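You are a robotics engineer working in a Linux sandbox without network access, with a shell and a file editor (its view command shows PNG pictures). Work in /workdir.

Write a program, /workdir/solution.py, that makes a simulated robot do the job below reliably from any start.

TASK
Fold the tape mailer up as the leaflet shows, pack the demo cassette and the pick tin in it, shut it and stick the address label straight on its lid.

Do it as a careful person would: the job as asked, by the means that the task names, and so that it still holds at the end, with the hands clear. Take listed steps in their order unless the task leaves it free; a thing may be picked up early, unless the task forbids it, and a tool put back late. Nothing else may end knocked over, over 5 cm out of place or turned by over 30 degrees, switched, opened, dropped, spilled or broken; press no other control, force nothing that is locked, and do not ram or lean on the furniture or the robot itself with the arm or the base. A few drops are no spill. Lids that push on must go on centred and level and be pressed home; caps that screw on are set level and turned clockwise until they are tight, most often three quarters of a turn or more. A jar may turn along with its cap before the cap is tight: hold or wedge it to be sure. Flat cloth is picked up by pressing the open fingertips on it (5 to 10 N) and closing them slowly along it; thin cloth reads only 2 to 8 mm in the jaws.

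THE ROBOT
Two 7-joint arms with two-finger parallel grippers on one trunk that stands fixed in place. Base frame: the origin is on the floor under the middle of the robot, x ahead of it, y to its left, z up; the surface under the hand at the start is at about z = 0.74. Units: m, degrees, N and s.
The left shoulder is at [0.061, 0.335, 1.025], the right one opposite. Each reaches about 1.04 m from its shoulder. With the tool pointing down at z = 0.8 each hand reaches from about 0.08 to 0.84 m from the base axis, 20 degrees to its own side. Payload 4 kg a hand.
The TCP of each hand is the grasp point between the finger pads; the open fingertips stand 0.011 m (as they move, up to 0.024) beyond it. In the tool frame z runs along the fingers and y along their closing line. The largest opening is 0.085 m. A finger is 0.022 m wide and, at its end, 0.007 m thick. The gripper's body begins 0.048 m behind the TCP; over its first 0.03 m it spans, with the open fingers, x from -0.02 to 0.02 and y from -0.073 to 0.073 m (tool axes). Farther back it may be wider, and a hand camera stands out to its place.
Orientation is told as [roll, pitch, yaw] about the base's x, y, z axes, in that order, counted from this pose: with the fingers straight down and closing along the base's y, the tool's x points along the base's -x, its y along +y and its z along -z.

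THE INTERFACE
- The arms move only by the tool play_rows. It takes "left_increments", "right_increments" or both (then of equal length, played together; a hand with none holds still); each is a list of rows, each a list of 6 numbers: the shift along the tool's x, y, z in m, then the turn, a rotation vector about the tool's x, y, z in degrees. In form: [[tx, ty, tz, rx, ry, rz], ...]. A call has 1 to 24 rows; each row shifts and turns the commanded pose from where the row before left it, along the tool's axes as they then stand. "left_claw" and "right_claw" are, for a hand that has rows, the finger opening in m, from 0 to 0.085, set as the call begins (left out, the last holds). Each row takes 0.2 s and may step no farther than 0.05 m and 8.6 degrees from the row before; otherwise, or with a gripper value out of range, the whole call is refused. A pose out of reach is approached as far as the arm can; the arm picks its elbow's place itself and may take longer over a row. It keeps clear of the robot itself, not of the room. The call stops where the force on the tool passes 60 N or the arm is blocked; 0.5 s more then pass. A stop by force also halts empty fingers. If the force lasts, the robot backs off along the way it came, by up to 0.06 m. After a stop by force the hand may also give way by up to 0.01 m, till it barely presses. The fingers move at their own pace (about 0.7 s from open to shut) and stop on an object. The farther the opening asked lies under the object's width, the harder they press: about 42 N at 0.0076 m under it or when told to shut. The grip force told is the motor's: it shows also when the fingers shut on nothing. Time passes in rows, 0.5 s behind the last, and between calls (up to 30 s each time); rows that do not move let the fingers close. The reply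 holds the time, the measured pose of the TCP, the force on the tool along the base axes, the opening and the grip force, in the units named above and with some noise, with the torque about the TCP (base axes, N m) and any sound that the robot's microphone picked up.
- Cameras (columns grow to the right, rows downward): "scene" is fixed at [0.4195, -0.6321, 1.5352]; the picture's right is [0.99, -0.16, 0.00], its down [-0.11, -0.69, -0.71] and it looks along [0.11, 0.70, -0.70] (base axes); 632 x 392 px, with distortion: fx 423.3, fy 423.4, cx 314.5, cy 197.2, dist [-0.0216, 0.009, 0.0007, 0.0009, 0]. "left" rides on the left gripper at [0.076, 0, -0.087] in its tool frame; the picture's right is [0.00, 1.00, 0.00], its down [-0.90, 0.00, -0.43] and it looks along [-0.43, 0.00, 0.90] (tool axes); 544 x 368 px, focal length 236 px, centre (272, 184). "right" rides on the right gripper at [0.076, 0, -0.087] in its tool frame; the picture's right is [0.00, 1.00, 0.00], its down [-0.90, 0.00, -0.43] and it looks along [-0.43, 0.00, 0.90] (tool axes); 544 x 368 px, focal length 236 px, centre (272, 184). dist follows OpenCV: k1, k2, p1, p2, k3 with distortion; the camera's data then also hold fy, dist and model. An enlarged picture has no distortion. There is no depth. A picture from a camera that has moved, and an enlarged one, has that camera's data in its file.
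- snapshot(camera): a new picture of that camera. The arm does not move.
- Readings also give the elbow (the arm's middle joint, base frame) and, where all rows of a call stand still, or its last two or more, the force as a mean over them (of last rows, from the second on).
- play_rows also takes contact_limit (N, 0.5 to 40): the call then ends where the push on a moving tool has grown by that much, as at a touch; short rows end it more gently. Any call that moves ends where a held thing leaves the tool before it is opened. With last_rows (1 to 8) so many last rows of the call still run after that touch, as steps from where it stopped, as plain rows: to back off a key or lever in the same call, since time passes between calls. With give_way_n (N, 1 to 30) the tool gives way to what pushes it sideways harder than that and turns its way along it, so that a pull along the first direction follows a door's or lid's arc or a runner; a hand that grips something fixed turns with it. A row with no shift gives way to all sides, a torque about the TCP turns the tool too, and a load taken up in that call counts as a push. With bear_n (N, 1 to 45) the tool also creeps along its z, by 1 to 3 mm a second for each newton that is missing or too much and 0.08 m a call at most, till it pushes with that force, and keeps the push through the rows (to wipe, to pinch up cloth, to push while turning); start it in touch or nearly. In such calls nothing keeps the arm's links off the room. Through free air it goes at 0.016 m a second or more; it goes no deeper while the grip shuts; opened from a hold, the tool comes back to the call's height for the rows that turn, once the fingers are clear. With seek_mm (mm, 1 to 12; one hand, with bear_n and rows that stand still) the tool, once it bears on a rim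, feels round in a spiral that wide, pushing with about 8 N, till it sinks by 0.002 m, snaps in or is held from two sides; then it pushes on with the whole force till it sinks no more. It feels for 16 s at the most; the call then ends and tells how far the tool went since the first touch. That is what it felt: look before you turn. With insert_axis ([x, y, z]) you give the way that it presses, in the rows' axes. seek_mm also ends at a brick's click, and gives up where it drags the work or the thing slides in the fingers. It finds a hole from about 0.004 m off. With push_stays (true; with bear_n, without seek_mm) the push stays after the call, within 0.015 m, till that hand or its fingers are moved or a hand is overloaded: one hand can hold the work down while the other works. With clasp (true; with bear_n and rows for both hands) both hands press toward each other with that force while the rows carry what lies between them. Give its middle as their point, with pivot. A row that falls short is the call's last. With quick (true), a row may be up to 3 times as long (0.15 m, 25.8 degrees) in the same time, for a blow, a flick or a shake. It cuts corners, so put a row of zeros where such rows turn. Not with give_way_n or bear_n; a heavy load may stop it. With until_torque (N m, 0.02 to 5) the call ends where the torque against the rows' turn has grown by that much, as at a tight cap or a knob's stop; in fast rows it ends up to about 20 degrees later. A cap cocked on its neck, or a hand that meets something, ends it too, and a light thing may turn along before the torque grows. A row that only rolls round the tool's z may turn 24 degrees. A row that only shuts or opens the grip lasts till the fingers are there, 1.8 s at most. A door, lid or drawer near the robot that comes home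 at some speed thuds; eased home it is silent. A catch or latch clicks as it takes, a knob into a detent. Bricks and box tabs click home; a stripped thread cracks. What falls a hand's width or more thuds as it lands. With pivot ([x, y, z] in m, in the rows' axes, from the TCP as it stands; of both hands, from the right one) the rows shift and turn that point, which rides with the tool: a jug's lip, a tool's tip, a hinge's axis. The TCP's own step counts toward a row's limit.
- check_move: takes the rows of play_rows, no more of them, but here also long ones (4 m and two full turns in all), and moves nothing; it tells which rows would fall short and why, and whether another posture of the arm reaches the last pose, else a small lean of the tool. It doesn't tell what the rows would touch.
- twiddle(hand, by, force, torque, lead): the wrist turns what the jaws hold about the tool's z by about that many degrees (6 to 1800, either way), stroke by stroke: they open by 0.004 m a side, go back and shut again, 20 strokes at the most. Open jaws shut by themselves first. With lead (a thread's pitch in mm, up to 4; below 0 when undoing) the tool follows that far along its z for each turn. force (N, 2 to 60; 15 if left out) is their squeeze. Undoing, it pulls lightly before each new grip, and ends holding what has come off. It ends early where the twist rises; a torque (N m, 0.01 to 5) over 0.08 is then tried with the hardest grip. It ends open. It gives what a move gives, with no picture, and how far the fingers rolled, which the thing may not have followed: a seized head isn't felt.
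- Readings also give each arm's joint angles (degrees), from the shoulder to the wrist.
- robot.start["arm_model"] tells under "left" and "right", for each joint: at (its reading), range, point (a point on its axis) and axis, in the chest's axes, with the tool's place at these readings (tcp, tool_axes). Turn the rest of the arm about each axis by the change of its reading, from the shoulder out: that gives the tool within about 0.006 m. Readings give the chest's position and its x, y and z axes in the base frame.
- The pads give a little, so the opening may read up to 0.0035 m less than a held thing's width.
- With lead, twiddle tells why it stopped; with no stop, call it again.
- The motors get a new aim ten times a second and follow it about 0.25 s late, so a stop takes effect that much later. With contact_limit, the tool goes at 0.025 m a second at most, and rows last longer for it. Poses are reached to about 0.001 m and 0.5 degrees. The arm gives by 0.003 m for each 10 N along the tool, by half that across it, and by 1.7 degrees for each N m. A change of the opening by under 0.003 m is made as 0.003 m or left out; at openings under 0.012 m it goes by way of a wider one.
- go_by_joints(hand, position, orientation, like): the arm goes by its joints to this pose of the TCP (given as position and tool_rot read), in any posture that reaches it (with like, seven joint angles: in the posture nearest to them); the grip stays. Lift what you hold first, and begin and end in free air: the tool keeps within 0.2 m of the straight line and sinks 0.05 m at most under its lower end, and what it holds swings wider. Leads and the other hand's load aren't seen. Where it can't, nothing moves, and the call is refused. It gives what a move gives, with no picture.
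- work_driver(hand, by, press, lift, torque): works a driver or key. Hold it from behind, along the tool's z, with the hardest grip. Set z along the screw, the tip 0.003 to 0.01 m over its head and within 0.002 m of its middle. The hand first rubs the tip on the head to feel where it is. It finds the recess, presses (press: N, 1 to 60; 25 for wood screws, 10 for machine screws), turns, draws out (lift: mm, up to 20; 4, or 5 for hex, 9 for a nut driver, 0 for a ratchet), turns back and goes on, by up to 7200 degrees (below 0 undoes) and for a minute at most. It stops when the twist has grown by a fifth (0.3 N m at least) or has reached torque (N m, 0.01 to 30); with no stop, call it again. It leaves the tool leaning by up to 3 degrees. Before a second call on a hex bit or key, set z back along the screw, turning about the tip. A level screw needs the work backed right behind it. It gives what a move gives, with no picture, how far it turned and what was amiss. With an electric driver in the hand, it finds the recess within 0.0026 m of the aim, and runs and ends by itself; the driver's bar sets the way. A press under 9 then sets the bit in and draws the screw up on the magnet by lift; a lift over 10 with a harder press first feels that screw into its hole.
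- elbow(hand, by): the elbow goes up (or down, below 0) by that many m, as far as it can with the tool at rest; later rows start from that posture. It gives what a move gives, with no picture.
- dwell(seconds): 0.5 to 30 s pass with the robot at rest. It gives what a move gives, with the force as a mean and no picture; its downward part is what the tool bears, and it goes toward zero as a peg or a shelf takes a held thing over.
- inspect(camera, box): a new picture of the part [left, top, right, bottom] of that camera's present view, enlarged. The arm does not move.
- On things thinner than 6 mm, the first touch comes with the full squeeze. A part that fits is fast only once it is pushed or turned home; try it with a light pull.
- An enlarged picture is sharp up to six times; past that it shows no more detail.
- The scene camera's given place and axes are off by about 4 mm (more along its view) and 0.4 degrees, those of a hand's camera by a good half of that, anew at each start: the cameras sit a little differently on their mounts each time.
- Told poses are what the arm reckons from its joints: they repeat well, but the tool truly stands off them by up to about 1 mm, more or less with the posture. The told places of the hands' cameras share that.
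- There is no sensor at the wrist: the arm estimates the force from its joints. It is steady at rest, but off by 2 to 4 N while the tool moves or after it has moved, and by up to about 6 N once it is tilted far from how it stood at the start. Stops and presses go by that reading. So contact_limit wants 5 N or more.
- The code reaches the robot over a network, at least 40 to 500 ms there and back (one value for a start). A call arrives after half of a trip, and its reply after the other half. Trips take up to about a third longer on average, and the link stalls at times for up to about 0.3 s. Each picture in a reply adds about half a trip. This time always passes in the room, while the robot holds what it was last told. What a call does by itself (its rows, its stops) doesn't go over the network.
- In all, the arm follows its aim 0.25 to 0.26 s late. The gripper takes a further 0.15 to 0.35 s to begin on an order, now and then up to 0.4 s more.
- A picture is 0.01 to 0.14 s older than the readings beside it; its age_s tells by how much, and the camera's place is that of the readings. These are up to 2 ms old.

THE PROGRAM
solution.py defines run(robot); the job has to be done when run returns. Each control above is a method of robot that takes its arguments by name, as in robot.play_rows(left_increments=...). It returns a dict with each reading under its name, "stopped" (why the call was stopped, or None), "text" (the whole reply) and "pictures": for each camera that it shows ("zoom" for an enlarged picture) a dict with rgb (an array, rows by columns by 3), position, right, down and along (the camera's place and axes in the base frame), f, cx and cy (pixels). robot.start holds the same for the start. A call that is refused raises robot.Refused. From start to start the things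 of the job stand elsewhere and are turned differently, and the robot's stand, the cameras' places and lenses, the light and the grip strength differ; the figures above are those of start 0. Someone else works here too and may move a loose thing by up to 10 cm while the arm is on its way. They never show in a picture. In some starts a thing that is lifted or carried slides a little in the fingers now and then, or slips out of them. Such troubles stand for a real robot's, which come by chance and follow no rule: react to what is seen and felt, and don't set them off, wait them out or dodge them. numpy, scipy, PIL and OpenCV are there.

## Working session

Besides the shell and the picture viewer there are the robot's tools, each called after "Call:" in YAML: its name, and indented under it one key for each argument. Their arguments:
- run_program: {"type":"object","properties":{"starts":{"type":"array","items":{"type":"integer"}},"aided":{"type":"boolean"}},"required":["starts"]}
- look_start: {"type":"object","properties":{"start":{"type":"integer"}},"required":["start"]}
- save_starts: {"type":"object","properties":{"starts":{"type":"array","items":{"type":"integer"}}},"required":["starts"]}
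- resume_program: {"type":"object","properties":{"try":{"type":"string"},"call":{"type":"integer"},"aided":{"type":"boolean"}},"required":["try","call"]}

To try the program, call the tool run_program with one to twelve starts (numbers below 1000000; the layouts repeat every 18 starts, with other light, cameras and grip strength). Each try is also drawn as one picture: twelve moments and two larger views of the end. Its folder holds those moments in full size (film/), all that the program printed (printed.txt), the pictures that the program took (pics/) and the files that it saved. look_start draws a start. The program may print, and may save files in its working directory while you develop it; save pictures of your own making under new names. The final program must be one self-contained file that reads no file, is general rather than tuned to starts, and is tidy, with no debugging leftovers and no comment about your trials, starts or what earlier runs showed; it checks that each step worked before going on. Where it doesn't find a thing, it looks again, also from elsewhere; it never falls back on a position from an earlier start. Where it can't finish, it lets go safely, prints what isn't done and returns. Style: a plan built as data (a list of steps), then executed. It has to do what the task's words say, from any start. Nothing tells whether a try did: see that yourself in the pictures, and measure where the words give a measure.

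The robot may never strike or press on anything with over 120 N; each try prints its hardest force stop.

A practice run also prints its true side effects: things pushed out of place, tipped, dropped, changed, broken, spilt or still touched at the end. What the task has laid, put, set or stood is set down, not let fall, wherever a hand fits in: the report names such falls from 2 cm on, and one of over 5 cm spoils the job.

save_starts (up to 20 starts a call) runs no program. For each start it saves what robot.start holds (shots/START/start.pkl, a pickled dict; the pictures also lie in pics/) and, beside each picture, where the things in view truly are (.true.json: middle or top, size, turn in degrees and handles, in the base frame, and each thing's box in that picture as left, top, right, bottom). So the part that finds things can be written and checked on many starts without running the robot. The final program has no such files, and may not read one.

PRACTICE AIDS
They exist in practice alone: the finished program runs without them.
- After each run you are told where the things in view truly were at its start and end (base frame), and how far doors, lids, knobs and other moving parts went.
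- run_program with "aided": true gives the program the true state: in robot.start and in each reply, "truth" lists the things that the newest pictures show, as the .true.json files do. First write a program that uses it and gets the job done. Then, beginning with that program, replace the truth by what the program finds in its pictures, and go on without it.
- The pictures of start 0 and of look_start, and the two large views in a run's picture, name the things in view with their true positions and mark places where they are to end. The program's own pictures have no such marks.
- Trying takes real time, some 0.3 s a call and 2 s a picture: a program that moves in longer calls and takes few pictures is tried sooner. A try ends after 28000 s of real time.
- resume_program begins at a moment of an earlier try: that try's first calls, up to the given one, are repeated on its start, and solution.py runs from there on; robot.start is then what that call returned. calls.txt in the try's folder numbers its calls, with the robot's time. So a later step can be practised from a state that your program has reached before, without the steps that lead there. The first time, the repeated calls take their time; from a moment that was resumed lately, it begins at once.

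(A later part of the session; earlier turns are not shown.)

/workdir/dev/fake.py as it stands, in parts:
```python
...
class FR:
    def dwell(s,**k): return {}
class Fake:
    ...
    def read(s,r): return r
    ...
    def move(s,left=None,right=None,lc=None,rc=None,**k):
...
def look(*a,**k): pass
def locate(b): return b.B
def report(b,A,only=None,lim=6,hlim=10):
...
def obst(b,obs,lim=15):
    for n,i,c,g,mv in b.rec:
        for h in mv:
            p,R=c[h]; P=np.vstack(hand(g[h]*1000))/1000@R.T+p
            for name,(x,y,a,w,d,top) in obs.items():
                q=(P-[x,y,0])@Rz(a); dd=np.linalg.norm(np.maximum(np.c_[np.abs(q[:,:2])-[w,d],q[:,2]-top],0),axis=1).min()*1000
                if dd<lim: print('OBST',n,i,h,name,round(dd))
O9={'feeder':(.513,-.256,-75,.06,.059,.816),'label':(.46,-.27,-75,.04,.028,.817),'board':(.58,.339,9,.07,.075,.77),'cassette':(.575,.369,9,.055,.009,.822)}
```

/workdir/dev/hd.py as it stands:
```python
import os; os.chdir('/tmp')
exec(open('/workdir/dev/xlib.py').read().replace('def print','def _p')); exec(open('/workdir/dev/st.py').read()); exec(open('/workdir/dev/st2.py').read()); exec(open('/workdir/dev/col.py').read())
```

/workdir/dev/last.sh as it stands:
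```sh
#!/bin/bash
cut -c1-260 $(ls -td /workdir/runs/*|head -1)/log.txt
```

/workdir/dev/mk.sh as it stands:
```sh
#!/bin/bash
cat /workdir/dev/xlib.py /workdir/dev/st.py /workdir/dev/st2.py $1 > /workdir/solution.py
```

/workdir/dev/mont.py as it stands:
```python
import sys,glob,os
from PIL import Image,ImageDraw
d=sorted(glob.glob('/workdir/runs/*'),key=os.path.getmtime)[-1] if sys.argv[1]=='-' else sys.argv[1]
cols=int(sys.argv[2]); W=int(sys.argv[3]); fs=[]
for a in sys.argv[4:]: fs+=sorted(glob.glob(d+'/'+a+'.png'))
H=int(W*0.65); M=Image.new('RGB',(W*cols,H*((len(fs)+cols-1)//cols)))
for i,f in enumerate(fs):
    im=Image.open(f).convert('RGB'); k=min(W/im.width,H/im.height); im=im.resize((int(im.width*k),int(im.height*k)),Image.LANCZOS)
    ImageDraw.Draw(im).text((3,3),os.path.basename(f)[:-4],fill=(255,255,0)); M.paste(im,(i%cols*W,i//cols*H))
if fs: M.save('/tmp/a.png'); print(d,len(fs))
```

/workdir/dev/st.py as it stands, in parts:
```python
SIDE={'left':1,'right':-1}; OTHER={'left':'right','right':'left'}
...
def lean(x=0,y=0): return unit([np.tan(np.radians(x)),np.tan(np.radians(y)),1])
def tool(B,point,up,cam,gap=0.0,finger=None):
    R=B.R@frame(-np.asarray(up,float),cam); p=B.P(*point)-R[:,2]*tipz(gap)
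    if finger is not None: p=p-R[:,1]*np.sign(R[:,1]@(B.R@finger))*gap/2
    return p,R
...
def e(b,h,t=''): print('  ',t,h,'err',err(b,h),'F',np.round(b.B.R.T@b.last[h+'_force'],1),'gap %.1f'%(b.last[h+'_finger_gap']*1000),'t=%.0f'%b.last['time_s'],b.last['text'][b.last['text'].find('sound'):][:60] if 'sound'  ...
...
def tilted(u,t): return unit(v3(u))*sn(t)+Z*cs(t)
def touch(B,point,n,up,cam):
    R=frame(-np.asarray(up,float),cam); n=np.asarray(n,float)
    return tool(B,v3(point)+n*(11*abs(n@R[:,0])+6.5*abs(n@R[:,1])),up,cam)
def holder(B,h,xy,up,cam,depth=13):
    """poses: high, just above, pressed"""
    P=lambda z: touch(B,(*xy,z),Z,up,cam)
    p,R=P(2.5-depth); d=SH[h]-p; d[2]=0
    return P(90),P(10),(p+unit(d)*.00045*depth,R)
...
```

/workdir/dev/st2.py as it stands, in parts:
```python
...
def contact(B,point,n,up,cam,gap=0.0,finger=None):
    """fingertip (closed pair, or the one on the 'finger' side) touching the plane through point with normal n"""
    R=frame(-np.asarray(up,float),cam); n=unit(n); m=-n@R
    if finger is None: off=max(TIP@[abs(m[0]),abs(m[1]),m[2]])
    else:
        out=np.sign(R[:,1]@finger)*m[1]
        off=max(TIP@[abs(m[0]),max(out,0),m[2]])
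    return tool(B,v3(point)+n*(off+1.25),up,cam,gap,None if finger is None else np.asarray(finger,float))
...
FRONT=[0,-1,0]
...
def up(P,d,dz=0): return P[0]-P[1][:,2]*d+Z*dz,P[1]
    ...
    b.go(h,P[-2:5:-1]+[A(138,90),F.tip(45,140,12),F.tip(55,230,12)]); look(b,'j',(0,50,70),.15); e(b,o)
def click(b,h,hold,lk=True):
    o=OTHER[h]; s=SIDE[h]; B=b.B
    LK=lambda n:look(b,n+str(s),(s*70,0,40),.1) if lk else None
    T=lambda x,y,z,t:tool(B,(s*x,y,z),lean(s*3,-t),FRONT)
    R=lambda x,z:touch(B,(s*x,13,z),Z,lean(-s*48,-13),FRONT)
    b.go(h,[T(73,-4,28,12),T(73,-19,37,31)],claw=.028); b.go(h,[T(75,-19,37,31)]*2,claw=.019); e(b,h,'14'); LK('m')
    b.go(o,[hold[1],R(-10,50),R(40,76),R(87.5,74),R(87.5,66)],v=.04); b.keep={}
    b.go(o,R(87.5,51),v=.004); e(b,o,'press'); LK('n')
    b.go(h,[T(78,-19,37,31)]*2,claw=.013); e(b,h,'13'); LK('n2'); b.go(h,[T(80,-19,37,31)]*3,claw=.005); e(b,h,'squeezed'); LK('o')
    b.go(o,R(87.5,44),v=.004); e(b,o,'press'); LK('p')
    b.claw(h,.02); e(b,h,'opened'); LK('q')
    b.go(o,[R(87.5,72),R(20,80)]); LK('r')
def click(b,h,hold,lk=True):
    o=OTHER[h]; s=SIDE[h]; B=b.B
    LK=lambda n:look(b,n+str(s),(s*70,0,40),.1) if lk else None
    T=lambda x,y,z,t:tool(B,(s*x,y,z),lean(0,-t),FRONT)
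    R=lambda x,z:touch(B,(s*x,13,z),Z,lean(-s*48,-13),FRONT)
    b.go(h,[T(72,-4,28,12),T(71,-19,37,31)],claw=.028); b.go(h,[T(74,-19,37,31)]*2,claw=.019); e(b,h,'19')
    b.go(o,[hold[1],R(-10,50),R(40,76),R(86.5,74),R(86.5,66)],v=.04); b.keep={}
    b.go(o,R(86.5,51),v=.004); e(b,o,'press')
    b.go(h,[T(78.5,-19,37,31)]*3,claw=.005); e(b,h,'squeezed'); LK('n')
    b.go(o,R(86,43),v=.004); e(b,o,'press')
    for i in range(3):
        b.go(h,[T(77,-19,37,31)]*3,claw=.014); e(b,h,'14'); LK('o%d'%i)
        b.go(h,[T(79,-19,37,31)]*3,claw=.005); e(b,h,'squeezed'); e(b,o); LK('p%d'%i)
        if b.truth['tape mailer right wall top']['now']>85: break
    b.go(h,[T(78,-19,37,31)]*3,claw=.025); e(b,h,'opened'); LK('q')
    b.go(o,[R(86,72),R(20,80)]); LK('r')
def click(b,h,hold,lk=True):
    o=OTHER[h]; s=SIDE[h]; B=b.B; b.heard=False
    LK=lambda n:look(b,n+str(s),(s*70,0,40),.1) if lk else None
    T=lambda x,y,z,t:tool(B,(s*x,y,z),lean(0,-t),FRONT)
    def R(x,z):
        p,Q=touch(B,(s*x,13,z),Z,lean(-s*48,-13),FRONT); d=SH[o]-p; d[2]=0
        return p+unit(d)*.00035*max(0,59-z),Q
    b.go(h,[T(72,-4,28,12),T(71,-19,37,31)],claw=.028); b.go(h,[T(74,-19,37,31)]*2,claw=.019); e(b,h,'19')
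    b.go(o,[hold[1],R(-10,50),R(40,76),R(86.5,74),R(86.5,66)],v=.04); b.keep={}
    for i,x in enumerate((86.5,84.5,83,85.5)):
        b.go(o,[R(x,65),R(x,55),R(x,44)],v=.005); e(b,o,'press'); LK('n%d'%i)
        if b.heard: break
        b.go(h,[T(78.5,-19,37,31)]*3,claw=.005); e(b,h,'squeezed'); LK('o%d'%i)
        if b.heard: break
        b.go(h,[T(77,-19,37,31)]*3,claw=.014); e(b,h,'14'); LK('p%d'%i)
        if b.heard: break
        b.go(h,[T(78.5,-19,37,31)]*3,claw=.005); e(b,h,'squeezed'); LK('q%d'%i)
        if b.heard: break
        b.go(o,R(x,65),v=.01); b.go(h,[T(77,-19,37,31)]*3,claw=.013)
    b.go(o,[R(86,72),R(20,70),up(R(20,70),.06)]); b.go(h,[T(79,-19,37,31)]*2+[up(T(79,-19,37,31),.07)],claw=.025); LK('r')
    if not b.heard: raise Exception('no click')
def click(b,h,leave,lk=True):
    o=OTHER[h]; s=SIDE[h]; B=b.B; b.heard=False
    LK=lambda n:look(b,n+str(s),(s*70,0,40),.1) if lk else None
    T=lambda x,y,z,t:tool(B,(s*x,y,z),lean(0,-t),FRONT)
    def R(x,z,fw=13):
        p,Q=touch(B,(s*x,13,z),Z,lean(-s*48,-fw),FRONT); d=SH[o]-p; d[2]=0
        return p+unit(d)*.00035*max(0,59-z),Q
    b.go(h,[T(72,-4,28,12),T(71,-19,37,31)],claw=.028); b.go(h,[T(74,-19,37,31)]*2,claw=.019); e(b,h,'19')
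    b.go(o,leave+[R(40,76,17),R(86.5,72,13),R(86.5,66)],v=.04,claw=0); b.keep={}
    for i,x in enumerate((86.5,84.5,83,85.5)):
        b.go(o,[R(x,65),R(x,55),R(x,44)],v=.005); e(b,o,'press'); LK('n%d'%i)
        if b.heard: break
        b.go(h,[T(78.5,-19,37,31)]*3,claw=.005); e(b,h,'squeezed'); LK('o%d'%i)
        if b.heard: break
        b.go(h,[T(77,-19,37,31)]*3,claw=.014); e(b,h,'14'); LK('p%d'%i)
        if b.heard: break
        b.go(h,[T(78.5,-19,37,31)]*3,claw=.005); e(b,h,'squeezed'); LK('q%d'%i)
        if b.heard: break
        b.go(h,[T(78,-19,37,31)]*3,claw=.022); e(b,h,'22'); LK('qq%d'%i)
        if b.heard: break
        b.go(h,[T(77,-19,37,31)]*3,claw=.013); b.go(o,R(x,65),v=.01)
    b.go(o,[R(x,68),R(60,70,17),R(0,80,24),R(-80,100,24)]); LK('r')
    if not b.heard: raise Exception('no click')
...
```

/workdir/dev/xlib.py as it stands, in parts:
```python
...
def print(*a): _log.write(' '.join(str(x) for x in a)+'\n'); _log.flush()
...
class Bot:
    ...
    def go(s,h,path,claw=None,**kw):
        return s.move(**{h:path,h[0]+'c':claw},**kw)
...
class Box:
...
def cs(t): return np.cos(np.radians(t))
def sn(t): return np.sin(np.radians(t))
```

View /tmp/a.png

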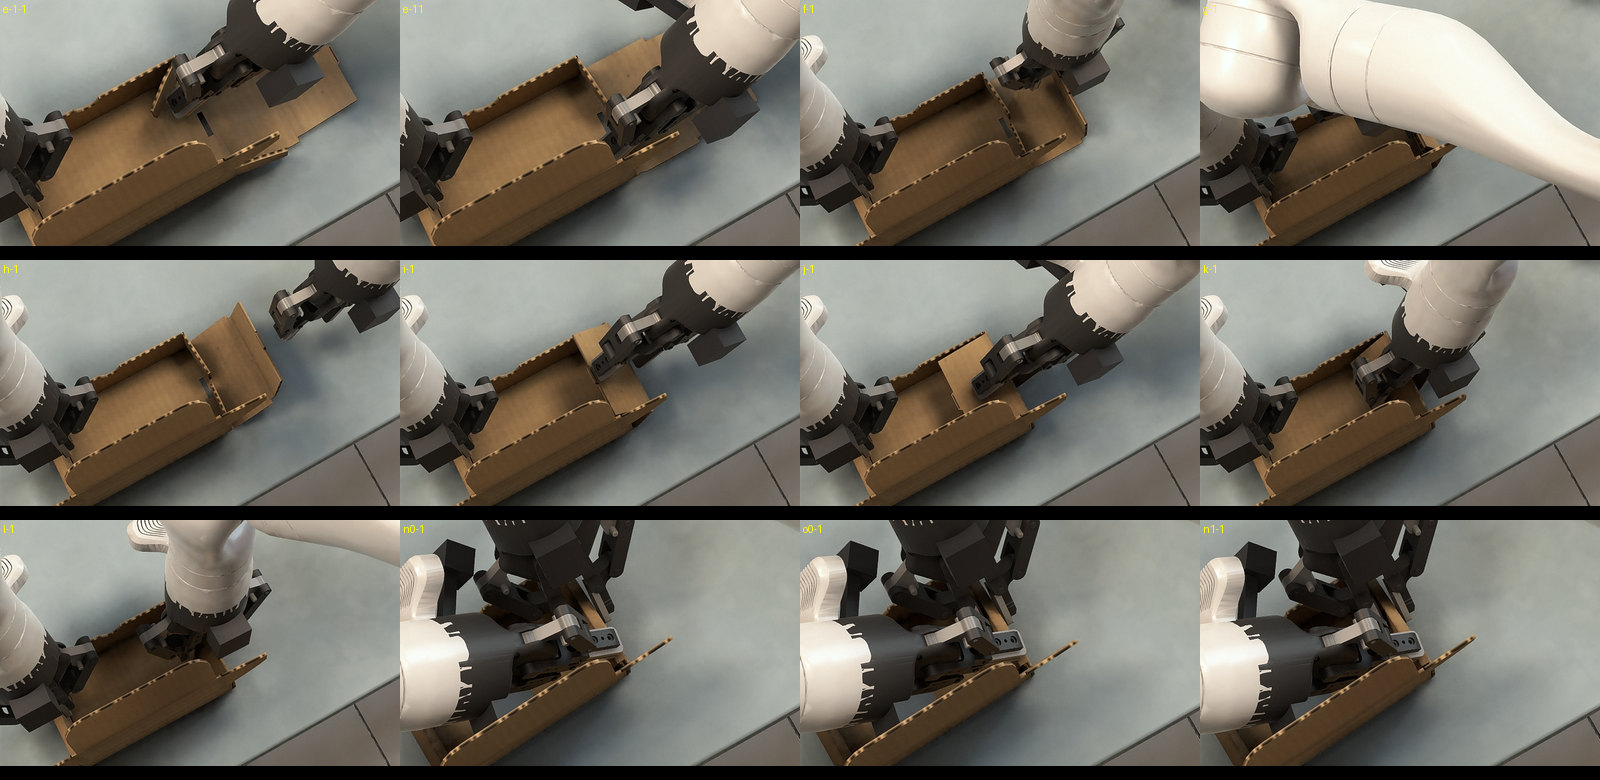

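```bash
cd /workdir/dev; grep -n snapshot /workdir/runs/058_start9/calls.txt | tail -3; python3 - <<'EOF'
s=open('st2.py').read()
i=s.rfind('def click(')
t=s[i:].replace("def click(b,h,leave,lk=True)","def click(b,h,leave,lk=True,free=None)").replace("    b.go(o,leave+","    if free: b.go(o,[free[0]]*3+[free[1]],claw=.03)\n    b.go(o,leave+").replace("(86.5,84.5,83,85.5)","(85.5,84,82.5,86.5)").replace("R(86.5,72,13),R(86.5,66)","R(85.5,72,13),R(85.5,66)").replace("claw=.019); e(b,h,'19')","claw=.015); e(b,h,'19')").replace("T(74,-19,37,31)]*2","T(76,-19,37,31)]*3")
open('st2.py','w').write(s[:i]+t)
EOF
cat > e42.py <<'EOF'
def run(robot):
    b=Bot(robot); h='right'; o='left'; s=-1; B=Box((.42,.115),90)
    T=lambda y,z,t,B=B:tool(B,(80.4,y,z),lean(0,-t),FRONT)
    b.cmd[o]=T(-8,25,14); b.keep={o:b.cmd[o]}; leave=[T(-8,31,14),up(T(-8,31,14),.05)]; b.B=B=Box((.421,.115),90)
    click(b,h,[touch(B,(40,0,100),Z,lean(30,-20),FRONT),touch(B,(10,12,85),Z,lean(48,-20),FRONT)],free=leave)
    T=lambda x,y,z,t:tool(B,(s*x,y,z),lean(0,-t),FRONT)
    b.go(h,[T(80,-19,37,31)]*3+[up(T(80,-19,37,31),.07)],claw=.025); look(b,'z',r=.2)
EOF
./mk.sh e42.py
```

```text
163:163 248.3 s snapshot
174:174 271.5 s snapshot
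193:193 296.0 s snapshot
```

Call:
resume_program:
  try: "058_start9"
  call: 193
  aided: true

```text
start 9: the program ran to its end; ended at 318 s after 15 calls; force stops 0; side effects: none; picture: runs/059_start9/film.png
truly, at the start (base frame, m): tape mailer middle [0.494, 0.085, 0.741], turned 153.0 degrees; demo cassette middle [0.575, 0.369, 0.786], turned 9.0 degrees; tape mailer inside top [0.492, 0.082, 0.743], turned 153.0 degrees; pick tin middle [0.587, 0.3, 0.76], turned 9.0 degrees; address label middle [0.46, -0.27, 0.816], turned -75.0 degrees; order board middle [0.58, 0.339, 0.751], turned 9.0 degrees; tape mailer right front ear middle [0.438, 0.198, 0.741], turned to -0.0 degrees (shut 90.0, open 0.0); tape mailer front wall middle [0.529, 0.153, 0.741], turned to 0.0 degrees (shut 90.0, open 0.0); tape mailer lid middle [0.426, -0.05, 0.741], turned to -0.0 degrees (shut 90.0, open 0.0); tape mailer left lid wing middle [0.507, -0.091, 0.741], turned to 0.0 degrees (shut 90.0, open 0.0); tape mailer tuck flap middle [0.393, -0.113, 0.741], turned to -0.0 degrees (shut 90.0, open 0.0); tape mailer left front ear middle [0.618, 0.107, 0.741], turned to -0.0 degrees (shut 90.0, open 0.0); label feeder middle [0.513, -0.256, 0.777], turned -75.0 degrees; tape mailer back wall middle [0.46, 0.017, 0.741], turned to -0.0 degrees (shut 90.0, open 0.0); tape mailer right outer wall middle [0.395, 0.136, 0.741], turned to -0.0 degrees (shut 90.0, open 0.0); tape mailer left back ear middle [0.55, -0.027, 0.741], turned to 0.0 degrees (shut 90.0, open 0.0)
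truly, at the end (base frame, m): tape mailer middle [0.423, 0.118, 0.741], turned 91.0 degrees; demo cassette middle [0.575, 0.369, 0.786], turned 9.0 degrees; tape mailer inside top [0.419, 0.118, 0.743], turned 91.0 degrees; pick tin middle [0.587, 0.3, 0.76], turned 9.0 degrees; tape mailer right lid wing middle [0.371, 0.209, 0.844], turned to 1.3 degrees (shut 90.0, open 0.0); tape mailer right wall top middle [0.423, 0.198, 0.797], turned to 76.1 degrees (shut 90.0, open 0.0); tape mailer left wall top middle [0.424, 0.037, 0.797], turned to 81.1 degrees (shut 90.0, open 0.0); tape mailer right inner wall middle [0.423, 0.194, 0.771], turned to 102.9 degrees (shut 90.0, open 0.0); tape mailer right outer wall middle [0.423, 0.201, 0.769], turned to 89.6 degrees (shut 90.0, open 0.0); tape mailer left front ear middle [0.452, 0.038, 0.768], turned to 89.4 degrees (shut 90.0, open 0.0); tape mailer right front ear middle [0.451, 0.198, 0.768], turned to 89.4 degrees (shut 90.0, open 0.0); tape mailer lid middle [0.371, 0.117, 0.844], turned to -1.4 degrees (shut 90.0, open 0.0); tape mailer left inner wall middle [0.424, 0.041, 0.771], turned to 98.1 degrees (shut 90.0, open 0.0); tape mailer left outer wall middle [0.424, 0.034, 0.769], turned to 89.5 degrees (shut 90.0, open 0.0); tape mailer tuck flap middle [0.376, 0.117, 0.914], turned to 18.4 degrees (shut 90.0, open 0.0); tape mailer left lid wing middle [0.372, 0.025, 0.844], turned to 0.1 degrees (shut 90.0, open 0.0)
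truly, parts that move: tape mailer right front ear turns from 90 (shut) to 0 (open) degrees: -0 at the start, -0 to 89.6 on the way, 89.4 at the end; tape mailer front wall turns from 90 (shut) to 0 (open) degrees: 0 at the start, 0 to 89.3 on the way, 89.3 at the end; tape mailer lid turns from 90 (shut) to 0 (open) degrees: -0 at the start, -3.2 to -0 on the way, -1.4 at the end; tape mailer left lid wing turns from 90 (shut) to 0 (open) degrees: 0 at the start, 0 to 0.2 on the way, 0.1 at the end; tape mailer tuck flap turns from 90 (shut) to 0 (open) degrees: -0 at the start, -0 to 21 on the way, 18.4 at the end; tape mailer left front ear turns from 90 (shut) to 0 (open) degrees: -0 at the start, -7.1 to 146.5 on the way, 89.4 at the end; tape mailer back wall turns from 90 (shut) to 0 (open) degrees: -0 at the start, -0 to 88.8 on the way, 88.5 at the end; tape mailer right outer wall turns from 90 (shut) to 0 (open) degrees: -0 at the start, -0 to 90.2 on the way, 89.6 at the end
```

```bash
cd /workdir/dev; ./last.sh | sed 's/+backear=.. +frontear=.. +inner=1.. +outer=.. +walltop=..//' | head -60; python3 mont.py - 3 500 n0-1 r-1 z; tail -2 /workdir/runs/059_start9/calls.txt; ls /workdir/start0 /workdir/start0/pics
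```

```text
   19 right err [ 0.3  0.8 -0.1] F [ 2.5  0.9 -0.3] gap 20.0 t=299 
TEXT stopped in row 7 (right hand): the held thing left the tool; the commanded pose is now the measured one
   press left err [-1.3 -2.3 10.4] F [ 1.3 -2.  27.1] gap 0.0 t=308 
n0-1 back=88 front=89 -backear=89 -frontear=89 -inner=93 -outer=89 -walltop=77 lid=-3  tuckflap=18 [0.424, 0.116, 0.741] 90.0
   squeezed right err [-0.3  0.8  0. ] F [ 3.  -0.8 -0.5] gap 11.2 t=310 
o0-1 back=88 front=89 -backear=89 -frontear=89 -inner=106 -outer=90 -walltop=70 lid=-3 +inner=103 +walltop=76 tuckflap=18 [0.424, 0.116, 0.741] 90.0
TEXT heard: click
   14 right err [-1.3  0.5  0. ] F [-0.2 -1.7 -0.2] gap 14.0 t=312 
p0-1 back=88 front=89 -backear=89 -frontear=89 -inner=98 -outer=90 -walltop=81 lid=-3 +inner=103 +walltop=76 tuckflap=18 [0.424, 0.116, 0.742] 90.0
r-1 front=89 -backear=89 -frontear=89 -inner=98 -outer=90 -walltop=81 +backear=89 +inner=103 +outer=90 +walltop=76 [0.423, 0.118, 0.741] 91.0
z -frontear=89 -inner=98 -outer=90 -walltop=81  [0.423, 0.118, 0.741] 91.0
/workdir/runs/059_start9 3
207 317.1 s play_rows
208 317.3 s inspect
/workdir/start0:
pics

/workdir/start0/pics:
000_left.json
000_left.png
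000_right.json
000_right.png
000_scene.json
000_scene.png
```

View /tmp/a.png

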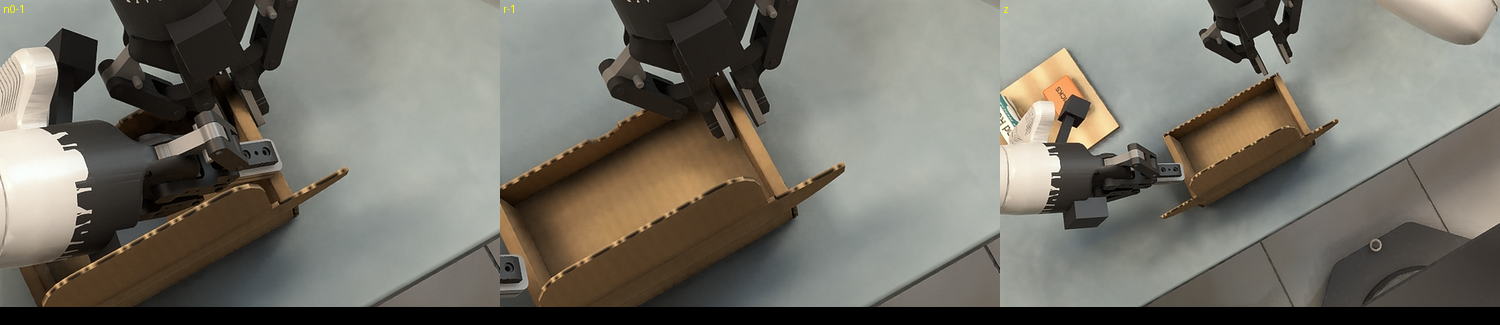

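```bash
cd /workdir/dev
cat > st3.py <<'EOF'
def wrap(a): return (a+180)%360-180
def pack_cassette(b,h,c,yaw,B):
    """c: centre of the standing cassette"""
    az=min((yaw,yaw+180,yaw-180),key=lambda a:abs(a-SIDE[h]*0)); C=Box(c,az,c[2]+.035); D=13
    G=lambda z,g=.017:tool(C,(0,0,z),Z,[1,0,0],g)
    b.go(h,[G(70),G(25)],claw=.05,v=.045); b.go(h,G(-D),v=.02); b.go(h,[G(-D)]*3,claw=0); e(b,h,'cassette')
    b.go(h,[G(-D+20),G(100)],v=.03)
    cam=[1 if az>0 else -1,0,0]
    def held(lean_,dy=0,dz=0):
        y=46-8.5*cs(lean_)-(70-D)*sn(lean_)+dy; z=2.5+8.5*sn(lean_)+(70-D)*cs(lean_)+dz
        return tool(B,(0,y,z),tilted((0,-1),lean_),cam,.017)
    def prop(th,d,t=20,g=.04):
        y=47-17*sn(th)-70*cs(th)+d*sn(t); z=2.5+70*sn(th)-d*cs(t)
        return tool(B,(0,y,z),tilted((0,-1),t),cam,g,np.array([0,-1.,0]))
    b.go(h,[held(10,-70,120),held(26,-25,75),held(26,-14,35),held(26,-3,10)],v=.04); b.go(h,held(26,0,0),v=.008); e(b,h,'stood'); look(b,'a',r=.12)
    b.go(h,[prop(64,D,26,.017)]*3,claw=.04); look(b,'b',r=.12)
    b.go(h,[prop(th,d,t) for th,d,t in((52,12,24),(42,11,21),(34,10,18),(27,9,16))],v=.008); e(b,h,'low'); look(b,'c',r=.12)
    b.go(h,prop(27,-12,16),v=.008); look(b,'d',r=.12); b.go(h,prop(27,-80,16),v=.04)
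def pack_tin(b,h,c,yaw,B):
    az=min((yaw+90*k for k in range(-3,4)),key=abs); w=.04 if round((az-yaw)/90)%2==0 else .058; C=Box(c,az,c[2]-.009)
    G=lambda C,p:tool(C,p,lean(12,0),[1,0,0],w)
    b.go(h,[G(C,(0,0,130)),G(C,(0,0,40))],claw=w+.025,v=.045); b.go(h,G(C,(0,0,6)),v=.02); b.go(h,[G(C,(0,0,6))]*3,claw=0); e(b,h,'tin')
    P=lambda y,z:tool(B,(0,y,z),lean(0,-12),FRONT,w)
    b.go(h,[G(C,(0,0,30)),G(C,(0,0,110)),P(-40,110),P(-10,70),P(2,34)],v=.04); b.go(h,P(2,25.5),v=.006); e(b,h,'set')
    b.go(h,[P(2,25.5)]*2,claw=w+.012); b.go(h,[P(-8,70),P(-40,130)],v=.04)
EOF
sed -i 's#/workdir/dev/st2.py \$1#/workdir/dev/st2.py /workdir/dev/st3.py $1#' mk.sh
sed -i "s#exec(open('/workdir/dev/col.py').read())#exec(open('/workdir/dev/st3.py').read()); exec(open('/workdir/dev/col.py').read())#" hd.py
cat > e43.py <<'EOF'
def run(robot):
    b=Bot(robot); B=locate(b)
    b.move(left=[tool(B,(120,-20,170),lean(20,-10),FRONT)],right=[tool(B,(-220,-30,200),lean(-10,-10),FRONT)],v=.045)
    pack_cassette(b,'left',(.575,.369,.786),9,B); B=locate(b); print(b.truth['demo cassette'])
    pack_tin(b,'left',(.587,.3,.76),9,B); look(b,'z',r=.12); print(b.truth['demo cassette'],b.truth['pick tin'])
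EOF
cat > c4.py <<'EOF'
exec(open('/workdir/dev/fake.py').read())
B=Box((.423,.118),91); s=1
A={'front':89,'back':88,'lid':0,'tuck':22,'fear+':90,'bear+':90,'out+':90,'top+':80,'in+':100,'fear-':90,'bear-':90,'out-':90,'top-':80,'in-':100}
b=Fake(B,{'left':tool(B,(120,-20,170),lean(20,-10),FRONT),'right':tool(B,(-220,-30,200),lean(-10,-10),FRONT)})
pack_cassette(b,'left',(.575,.369,.786),9,B); print(b.n); pack_tin(b,'left',(.587,.3,.76),9,B)
report(b,A,lim=8)
EOF
python3 c4.py; ./mk.sh e43.py
```

```text
10
8 3 {'l': {'f:front': 5, 'H:front': 5}}
9 0 {'l': {'f:front': 6}}
```

Call:
resume_program:
  try: "059_start9"
  call: 208
  aided: true

```text
start 9: the program ran to its end; ended at 356 s after 26 calls; force stops 0; side effects: none; picture: runs/060_start9/film.png
truly, at the start (base frame, m): tape mailer middle [0.494, 0.085, 0.741], turned 153.0 degrees; demo cassette middle [0.575, 0.369, 0.786], turned 9.0 degrees; tape mailer inside top [0.492, 0.082, 0.743], turned 153.0 degrees; pick tin middle [0.587, 0.3, 0.76], turned 9.0 degrees; address label middle [0.46, -0.27, 0.816], turned -75.0 degrees; order board middle [0.58, 0.339, 0.751], turned 9.0 degrees; tape mailer right front ear middle [0.438, 0.198, 0.741], turned to -0.0 degrees (shut 90.0, open 0.0); tape mailer front wall middle [0.529, 0.153, 0.741], turned to 0.0 degrees (shut 90.0, open 0.0); tape mailer lid middle [0.426, -0.05, 0.741], turned to -0.0 degrees (shut 90.0, open 0.0); tape mailer left lid wing middle [0.507, -0.091, 0.741], turned to 0.0 degrees (shut 90.0, open 0.0); tape mailer tuck flap middle [0.393, -0.113, 0.741], turned to -0.0 degrees (shut 90.0, open 0.0); tape mailer left front ear middle [0.618, 0.107, 0.741], turned to -0.0 degrees (shut 90.0,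 open 0.0); label feeder middle [0.513, -0.256, 0.777], turned -75.0 degrees; tape mailer back wall middle [0.46, 0.017, 0.741], turned to -0.0 degrees (shut 90.0, open 0.0); tape mailer right outer wall middle [0.395, 0.136, 0.741], turned to -0.0 degrees (shut 90.0, open 0.0); tape mailer left back ear middle [0.55, -0.027, 0.741], turned to 0.0 degrees (shut 90.0, open 0.0)
truly, at the end (base frame, m): tape mailer middle [0.418, 0.119, 0.741], turned 93.0 degrees; demo cassette middle [0.407, 0.118, 0.751], turned 93.0 degrees; tape mailer inside top [0.414, 0.119, 0.743], turned 93.0 degrees; pick tin middle [0.416, 0.119, 0.769], turned 3.0 degrees; address label middle [0.46, -0.27, 0.816], turned -75.0 degrees; tape mailer tuck flap middle [0.371, 0.116, 0.914], turned to 18.4 degrees (shut 90.0, open 0.0); tape mailer lid middle [0.366, 0.116, 0.844], turned to -1.4 degrees (shut 90.0, open 0.0); tape mailer front wall middle [0.467, 0.122, 0.769], turned to 89.4 degrees (shut 90.0, open 0.0); tape mailer left wall top middle [0.422, 0.039, 0.797], turned to 81.1 degrees (shut 90.0, open 0.0); tape mailer right wall top middle [0.413, 0.199, 0.797], turned to 76.1 degrees (shut 90.0, open 0.0); tape mailer left lid wing middle [0.372, 0.024, 0.844], turned to 0.1 degrees (shut 90.0, open 0.0); tape mailer right lid wing middle [0.362, 0.208, 0.844], turned to 1.3 degrees (shut 90.0, open 0.0); tape mailer right front ear middle [0.441, 0.2, 0.768], turned to 89.4 degrees (shut 90.0, open 0.0); tape mailer right inner wall middle [0.414, 0.195, 0.771], turned to 102.9 degrees (shut 90.0, open 0.0); tape mailer left inner wall middle [0.422, 0.042, 0.771], turned to 98.1 degrees (shut 90.0, open 0.0); tape mailer back wall middle [0.369, 0.116, 0.769], turned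 to 89.3 degrees (shut 90.0, open 0.0)
truly, parts that move: tape mailer right front ear turns from 90 (shut) to 0 (open) degrees: -0 at the start, -0 to 89.6 on the way, 89.4 at the end; tape mailer front wall turns from 90 (shut) to 0 (open) degrees: 0 at the start, 0 to 89.4 on the way, 89.4 at the end; tape mailer lid turns from 90 (shut) to 0 (open) degrees: -0 at the start, -3.2 to -0 on the way, -1.4 at the end; tape mailer left lid wing turns from 90 (shut) to 0 (open) degrees: 0 at the start, 0 to 0.1 on the way, 0.1 at the end; tape mailer tuck flap turns from 90 (shut) to 0 (open) degrees: -0 at the start, -0 to 18.4 on the way, 18.4 at the end; tape mailer left front ear turns from 90 (shut) to 0 (open) degrees: -0 at the start, -0 to 90.1 on the way, 89.4 at the end; tape mailer back wall turns from 90 (shut) to 0 (open) degrees: -0 at the start, -0 to 89.3 on the way, 89.3 at the end; tape mailer right outer wall turns from 90 (shut) to 0 (open) degrees: -0 at the start, -0 to 90.1 on the way, 89.6 at the end
```

```bash
cd /workdir/dev; ./last.sh | sed 's/+backear=.. +frontear=.. +inner=1.. +outer=.. +walltop=..//' | head -60; python3 mont.py - 3 500 a b c d z; tail -2 /workdir/runs/060_start9/calls.txt
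```

```text
loc -frontear=89 -inner=98 -outer=90 -walltop=81  tuckflap=18 [0.423, 0.118, 0.741] 91.0
   cassette left err [ 0.3  0.4 -0.6] F [-0.8  0.6 -1.2] gap 17.2 t=325 
   stood left err [0.2 0.5 0.3] F [-0.2  1.   0.5] gap 17.2 t=332 
a back=89 front=89 -frontear=89 -inner=98 -outer=90 -walltop=81  [0.423, 0.118, 0.741] 91.0
b back=89 front=89 -frontear=89 -inner=98 -outer=90 -walltop=81  [0.423, 0.118, 0.741] 91.0
   low left err [0.4 0.8 0.2] F [ 0.6  0.2 -0.4] gap 40.0 t=336 
c back=89 front=89 -frontear=89 -inner=98 -outer=90 -walltop=81  [0.418, 0.119, 0.741] 93.0
d back=89 front=89 -frontear=89 -inner=98 -outer=90 -walltop=81  [0.418, 0.119, 0.741] 93.0
loc front=89 -frontear=89 -inner=98 -walltop=81 +frontear=89 +inner=103 +walltop=76 tuckflap=18 [0.418, 0.119, 0.741] 93.0
{'name': 'demo cassette', 'centre': [0.407, 0.118, 0.751], 'size': [0.109, 0.017, 0.07], 'yaw': 93.0, 'tilt': 90, 'foot_top_z': [0.743, 0.76]}
   tin left err [ 0.5  0.3 -0.5] F [-0.1 -0.6 -0.6] gap 40.0 t=346 
   set left err [-0.  -0.1  0.2] F [0.6 0.3 0.6] gap 40.0 t=352 
z front=89 -frontear=89 -inner=98 -walltop=81 +frontear=89 +inner=103 +walltop=76 tuckflap=18 [0.418, 0.119, 0.741] 93.0
{'name': 'demo cassette', 'centre': [0.407, 0.118, 0.751], 'size': [0.109, 0.017, 0.07], 'yaw': 93.0, 'tilt': 90, 'foot_top_z': [0.743, 0.76]} {'name': 'pick tin', 'centre': [0.416, 0.119, 0.769], 'size': [0.058, 0.04, 0.018], 'yaw': 3.0, 'tilt': 0, 'foot_top_
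/workdir/runs/060_start9 5
233 355.3 s play_rows
234 355.5 s inspect
```

View /tmp/a.png

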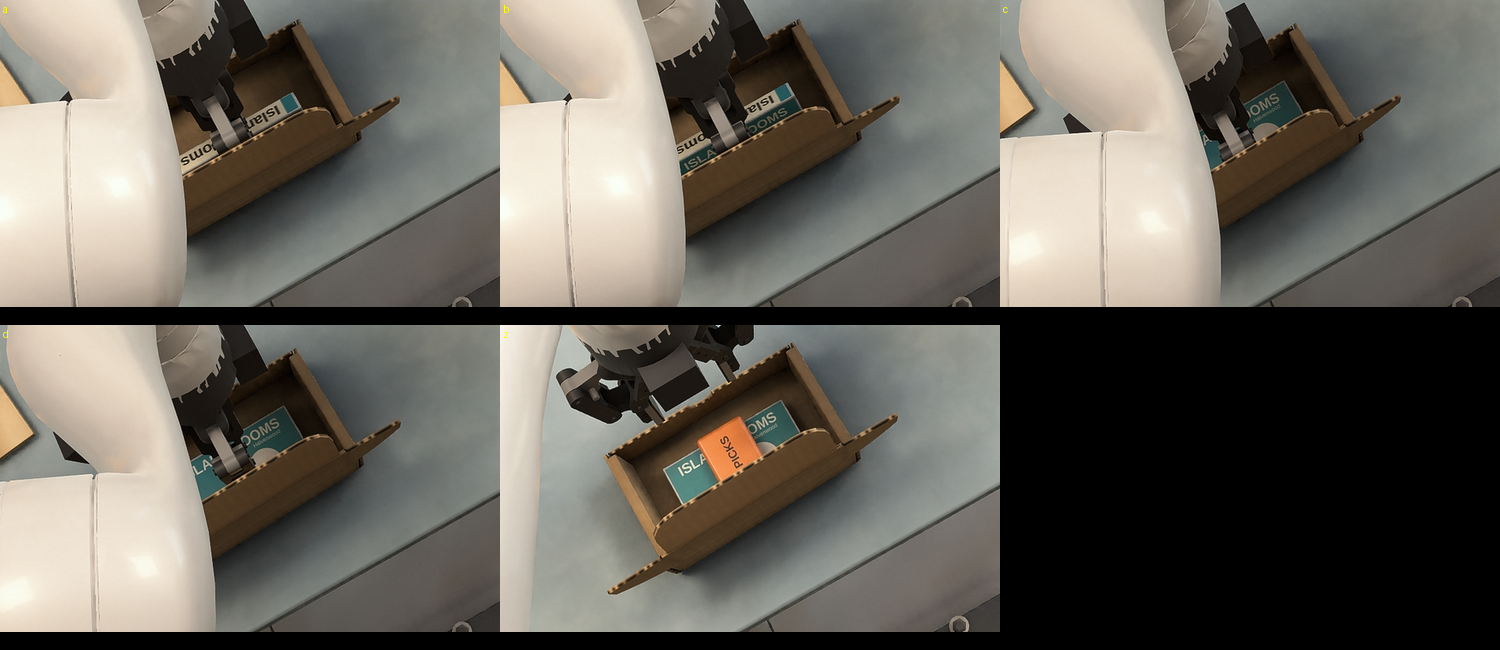

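```bash
cd /workdir/dev
cat >> st3.py <<'EOF'
def grab(b,h,to=None,press=6,y=-14):
    s=SIDE[h]; B=b.B
    T=lambda z,B=B:tool(B,(s*80.4,y,z),lean(0,-16),FRONT)
    b.go(h,[up(T(33),.09),up(T(33),.035)],claw=.032,v=.045); b.go(h,T(33)); b.go(h,[T(33)]*3,claw=0); e(b,h,'clamp')
    if to is not None: B=b.B=Box(to[:2],to[2]); b.go(h,T(33.5,B),v=.02)
    P=T(33-press,B); b.go(h,P,v=.005); b.keep={h:P}; e(b,h,'held')
    return [T(33,B),up(T(33,B),.05),up(T(33,B),.09)]
def ungrab(b,h,leave):
    b.go(h,leave[0]); b.go(h,[leave[0]]*2+leave[1:],claw=.032,v=.04); b.keep={}
def wing(b,h,top=150):
    s=SIDE[h]; B=b.B
    def W(a,r=33,z=93):
        p=np.array([s*(72.5+r*cs(a)),50.3-r*sn(a),z]); n=np.array([s*sn(a),cs(a),0])
        return contact(B,p,n,lean(s*45,-np.interp(a,[60,130],[0,16])),FRONT)
    a0=W(-18)
    b.go(h,[up(a0,.06,.06),up(a0,.05),a0],claw=0,v=.04)
    b.go(h,[W(a) for a in(-5,8,20,35)]); look(b,'w0%d'%s,(s*50,20,90),.12)
    b.go(h,[W(a) for a in(50,70,90,110,130,top)]); b.read(b.r.dwell(seconds=3)); e(b,h,'wing'); look(b,'w1%d'%s,(s*50,20,90),.12)
    b.go(h,[W(a) for a in(125,100,75)]+[up(W(70),.05),up(W(70),.06,.05)]); look(b,'w2%d'%s,(s*50,20,90),.12)
EOF
cat > e44.py <<'EOF'
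def run(robot):
    b=Bot(robot); B=locate(b)
    b.move(left=[tool(B,(150,-30,150),lean(30,-10),FRONT)],right=[tool(B,(-100,-40,150),lean(-10,-10),FRONT)],v=.045)
    L=grab(b,'right',(.45,.06,90)); B=locate(b); wing(b,'left'); ungrab(b,'right',L); B=locate(b)
    b.move(left=[tool(B,(130,-30,150),lean(10,-15),FRONT)],right=[tool(B,(-150,-30,150),lean(-30,-10),FRONT)],v=.045)
    L=grab(b,'left'); B=locate(b); wing(b,'right'); ungrab(b,'left',L); look(b,'z',(0,20,90),.15)
EOF
cat > c4.py <<'EOF'
exec(open('/workdir/dev/fake.py').read())
B=Box((.45,.06),90); s=1
A={'front':89,'back':88,'lid':0,'tuck':22,'fear+':90,'bear+':90,'out+':90,'top+':80,'in+':100,'fear-':90,'bear-':90,'out-':90,'top-':80,'in-':100}
b=Fake(B,{'left':tool(B,(150,-30,150),lean(30,-10),FRONT),'right':tool(B,(-100,-40,150),lean(-10,-10),FRONT)})
L=grab(b,'right'); wing(b,'left'); ungrab(b,'right',L)
report(b,A,only=['front','back','lid','tuck','wing-','top+'],lim=8); obst(b,O9); print('--')
b=Fake(B,{'left':tool(B,(130,-30,150),lean(10,-15),FRONT),'right':tool(B,(-150,-30,150),lean(-30,-10),FRONT)})
A['wing+']=88
L=grab(b,'left'); wing(b,'right'); ungrab(b,'left',L)
report(b,A,only=['front','back','lid','tuck','wing+','top-'],lim=8); obst(b,O9)
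EOF
python3 c4.py; ./mk.sh e44.py
```

```text
--
```

Call:
resume_program:
  try: "060_start9"
  call: 234
  aided: true

```text
start 9: the program ran to its end; ended at 409 s after 37 calls; force stops 0; side effects: none; picture: runs/061_start9/film.png
truly, at the start (base frame, m): tape mailer middle [0.494, 0.085, 0.741], turned 153.0 degrees; demo cassette middle [0.575, 0.369, 0.786], turned 9.0 degrees; tape mailer inside top [0.492, 0.082, 0.743], turned 153.0 degrees; pick tin middle [0.587, 0.3, 0.76], turned 9.0 degrees; address label middle [0.46, -0.27, 0.816], turned -75.0 degrees; order board middle [0.58, 0.339, 0.751], turned 9.0 degrees; tape mailer right front ear middle [0.438, 0.198, 0.741], turned to -0.0 degrees (shut 90.0, open 0.0); tape mailer front wall middle [0.529, 0.153, 0.741], turned to 0.0 degrees (shut 90.0, open 0.0); tape mailer lid middle [0.426, -0.05, 0.741], turned to -0.0 degrees (shut 90.0, open 0.0); tape mailer left lid wing middle [0.507, -0.091, 0.741], turned to 0.0 degrees (shut 90.0, open 0.0); tape mailer tuck flap middle [0.393, -0.113, 0.741], turned to -0.0 degrees (shut 90.0, open 0.0); tape mailer left front ear middle [0.618, 0.107, 0.741], turned to -0.0 degrees (shut 90.0, open 0.0); label feeder middle [0.513, -0.256, 0.777], turned -75.0 degrees; tape mailer back wall middle [0.46, 0.017, 0.741], turned to -0.0 degrees (shut 90.0, open 0.0); tape mailer right outer wall middle [0.395, 0.136, 0.741], turned to -0.0 degrees (shut 90.0, open 0.0); tape mailer left back ear middle [0.55, -0.027, 0.741], turned to 0.0 degrees (shut 90.0, open 0.0)
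truly, at the end (base frame, m): tape mailer middle [0.449, 0.06, 0.741], turned 90.0 degrees; demo cassette middle [0.439, 0.062, 0.751], turned 90.0 degrees; tape mailer inside top [0.445, 0.06, 0.743], turned 90.0 degrees; pick tin middle [0.556, 0.237, 0.749], turned 9.0 degrees; address label middle [0.46, -0.27, 0.816], turned -75.0 degrees; tape mailer right lid wing middle [0.418, 0.134, 0.845], turned to 85.6 degrees (shut 90.0, open 0.0); tape mailer right wall top middle [0.449, 0.141, 0.797], turned to 74.0 degrees (shut 90.0, open 0.0); tape mailer right front ear middle [0.477, 0.141, 0.768], turned to 89.4 degrees (shut 90.0, open 0.0); tape mailer right inner wall middle [0.449, 0.137, 0.772], turned to 104.9 degrees (shut 90.0, open 0.0); tape mailer right outer wall middle [0.449, 0.144, 0.769], turned to 89.7 degrees (shut 90.0, open 0.0); tape mailer tuck flap middle [0.404, 0.06, 0.914], turned to 18.4 degrees (shut 90.0, open 0.0); tape mailer left lid wing middle [0.418, -0.013, 0.845], turned to 86.8 degrees (shut 90.0, open 0.0); tape mailer lid middle [0.398, 0.06, 0.844], turned to -1.4 degrees (shut 90.0, open 0.0); tape mailer front wall middle [0.498, 0.061, 0.769], turned to 89.5 degrees (shut 90.0, open 0.0); tape mailer left wall top middle [0.449, -0.02, 0.797], turned to 78.7 degrees (shut 90.0, open 0.0); tape mailer back wall middle [0.4, 0.06, 0.769], turned to 89.7 degrees (shut 90.0, open 0.0)
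truly, parts that move: tape mailer right front ear turns from 90 (shut) to 0 (open) degrees: -0 at the start, -0 to 89.8 on the way, 89.4 at the end; tape mailer front wall turns from 90 (shut) to 0 (open) degrees: 0 at the start, 0 to 89.5 on the way, 89.5 at the end; tape mailer lid turns from 90 (shut) to 0 (open) degrees: -0 at the start, -2.2 to -0 on the way, -1.4 at the end; tape mailer left lid wing turns from 90 (shut) to 0 (open) degrees: 0 at the start, 0 to 151.5 on the way, 86.8 at the end; tape mailer tuck flap turns from 90 (shut) to 0 (open) degrees: -0 at the start, -0 to 18.4 on the way, 18.4 at the end; tape mailer left front ear turns from 90 (shut) to 0 (open) degrees: -0 at the start, -0 to 89.8 on the way, 89.4 at the end; tape mailer back wall turns from 90 (shut) to 0 (open) degrees: -0 at the start, -0 to 89.7 on the way, 89.7 at the end; tape mailer right outer wall turns from 90 (shut) to 0 (open) degrees: -0 at the start, -0 to 90.4 on the way, 89.7 at the end
```

```bash
cd /workdir/dev; ./last.sh | sed 's/+backear=.. +frontear=.. +inner=1.. +outer=.. +walltop=..//' | head -60; python3 mont.py - 4 400 w01 w11 w21 w0-1 w1-1 w2-1 z 'film/00*'; tail -2 /workdir/runs/061_start9/calls.txt
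```

```text
loc front=89 -frontear=89 -inner=98 -outer=90 -walltop=81 +frontear=89 +walltop=76 tuckflap=18 [0.419, 0.117, 0.741] 90.0
   clamp right err [-0.   0.2  0.8] F [-0.8 -0.7  1.1] gap 9.7 t=362 
   held right err [0.2 0.6 6.7] F [-1.9  2.  10.3] gap 9.7 t=364 
loc back=89 front=89 -backear=90 -frontear=90 -inner=100 -outer=90 -walltop=81 tuckflap=18 [0.449, 0.06, 0.741] 90.0
w01 front=89 -backear=90 -frontear=90 -inner=100 -outer=90 -walltop=81 +inner=103 +lidwing=15 +outer=90 +walltop=76 [0.452, 0.061, 0.742] 89.0
   wing left err [-0.2 -0.3 -0.5] F [ 1.4 -0.2 -0.6] gap 0.0 t=375 
w11 -backear=90 -frontear=90 -inner=100 -outer=90 -walltop=80 lid=-2 +inner=103 +lidwing=149 +outer=90 +walltop=76 [0.45, 0.06, 0.742] 90.0
w21 back=90 front=89 -backear=90 -frontear=90 -inner=100 -outer=90 -walltop=80 +lidwing=86 tuckflap=18 [0.45, 0.06, 0.741] 90.0
loc front=90 -backear=89 -frontear=89 -inner=100 -outer=90 -walltop=79 +lidwing=86 +walltop=76 tuckflap=18 [0.449, 0.06, 0.741] 90.0
   clamp left err [ 0.4 -0.2 -0.2] F [ 0.6 -0.9 -1.1] gap 9.7 t=390 
   held left err [ 0.1 -0.2  5.8] F [ 2.2  1.7 11. ] gap 9.7 t=391 
loc back=90 front=90 -walltop=79 +backear=90 +frontear=90 +inner=104 +lidwing=86 +outer=90 +walltop=76 [0.449, 0.061, 0.741] 90.0
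w0-1 front=90 -backear=89 -inner=100 -lidwing=15 -outer=90 -walltop=79 +frontear=90 +inner=104 +lidwing=86 +outer=90 +walltop=76 [0.451, 0.06, 0.742] 91.0
   wing right err [-0.  -0.4  0.7] F [-3.2 -0.9 -0.3] gap 0.0 t=402 
w1-1 -backear=89 -inner=100 -lidwing=151 -walltop=79 lid=-2 +backear=90 +frontear=90 +inner=105 +lidwing=86 +outer=90 +walltop=76 [0.45, 0.06, 0.742] 90.0
w2-1 back=90 front=90 -lidwing=87 +backear=90 +frontear=90 +inner=105 +lidwing=86 +outer=90 +walltop=76 tuckflap=18 [0.45, 0.06, 0.741] 90.0
z back=90 front=90 -lidwing=87 -walltop=79 +frontear=89 +inner=105 +lidwing=86 +outer=90 +walltop=74 tuckflap=18 [0.449, 0.06, 0.741] 90.0
/workdir/runs/061_start9 8
270 408.7 s play_rows
271 408.9 s inspect
```

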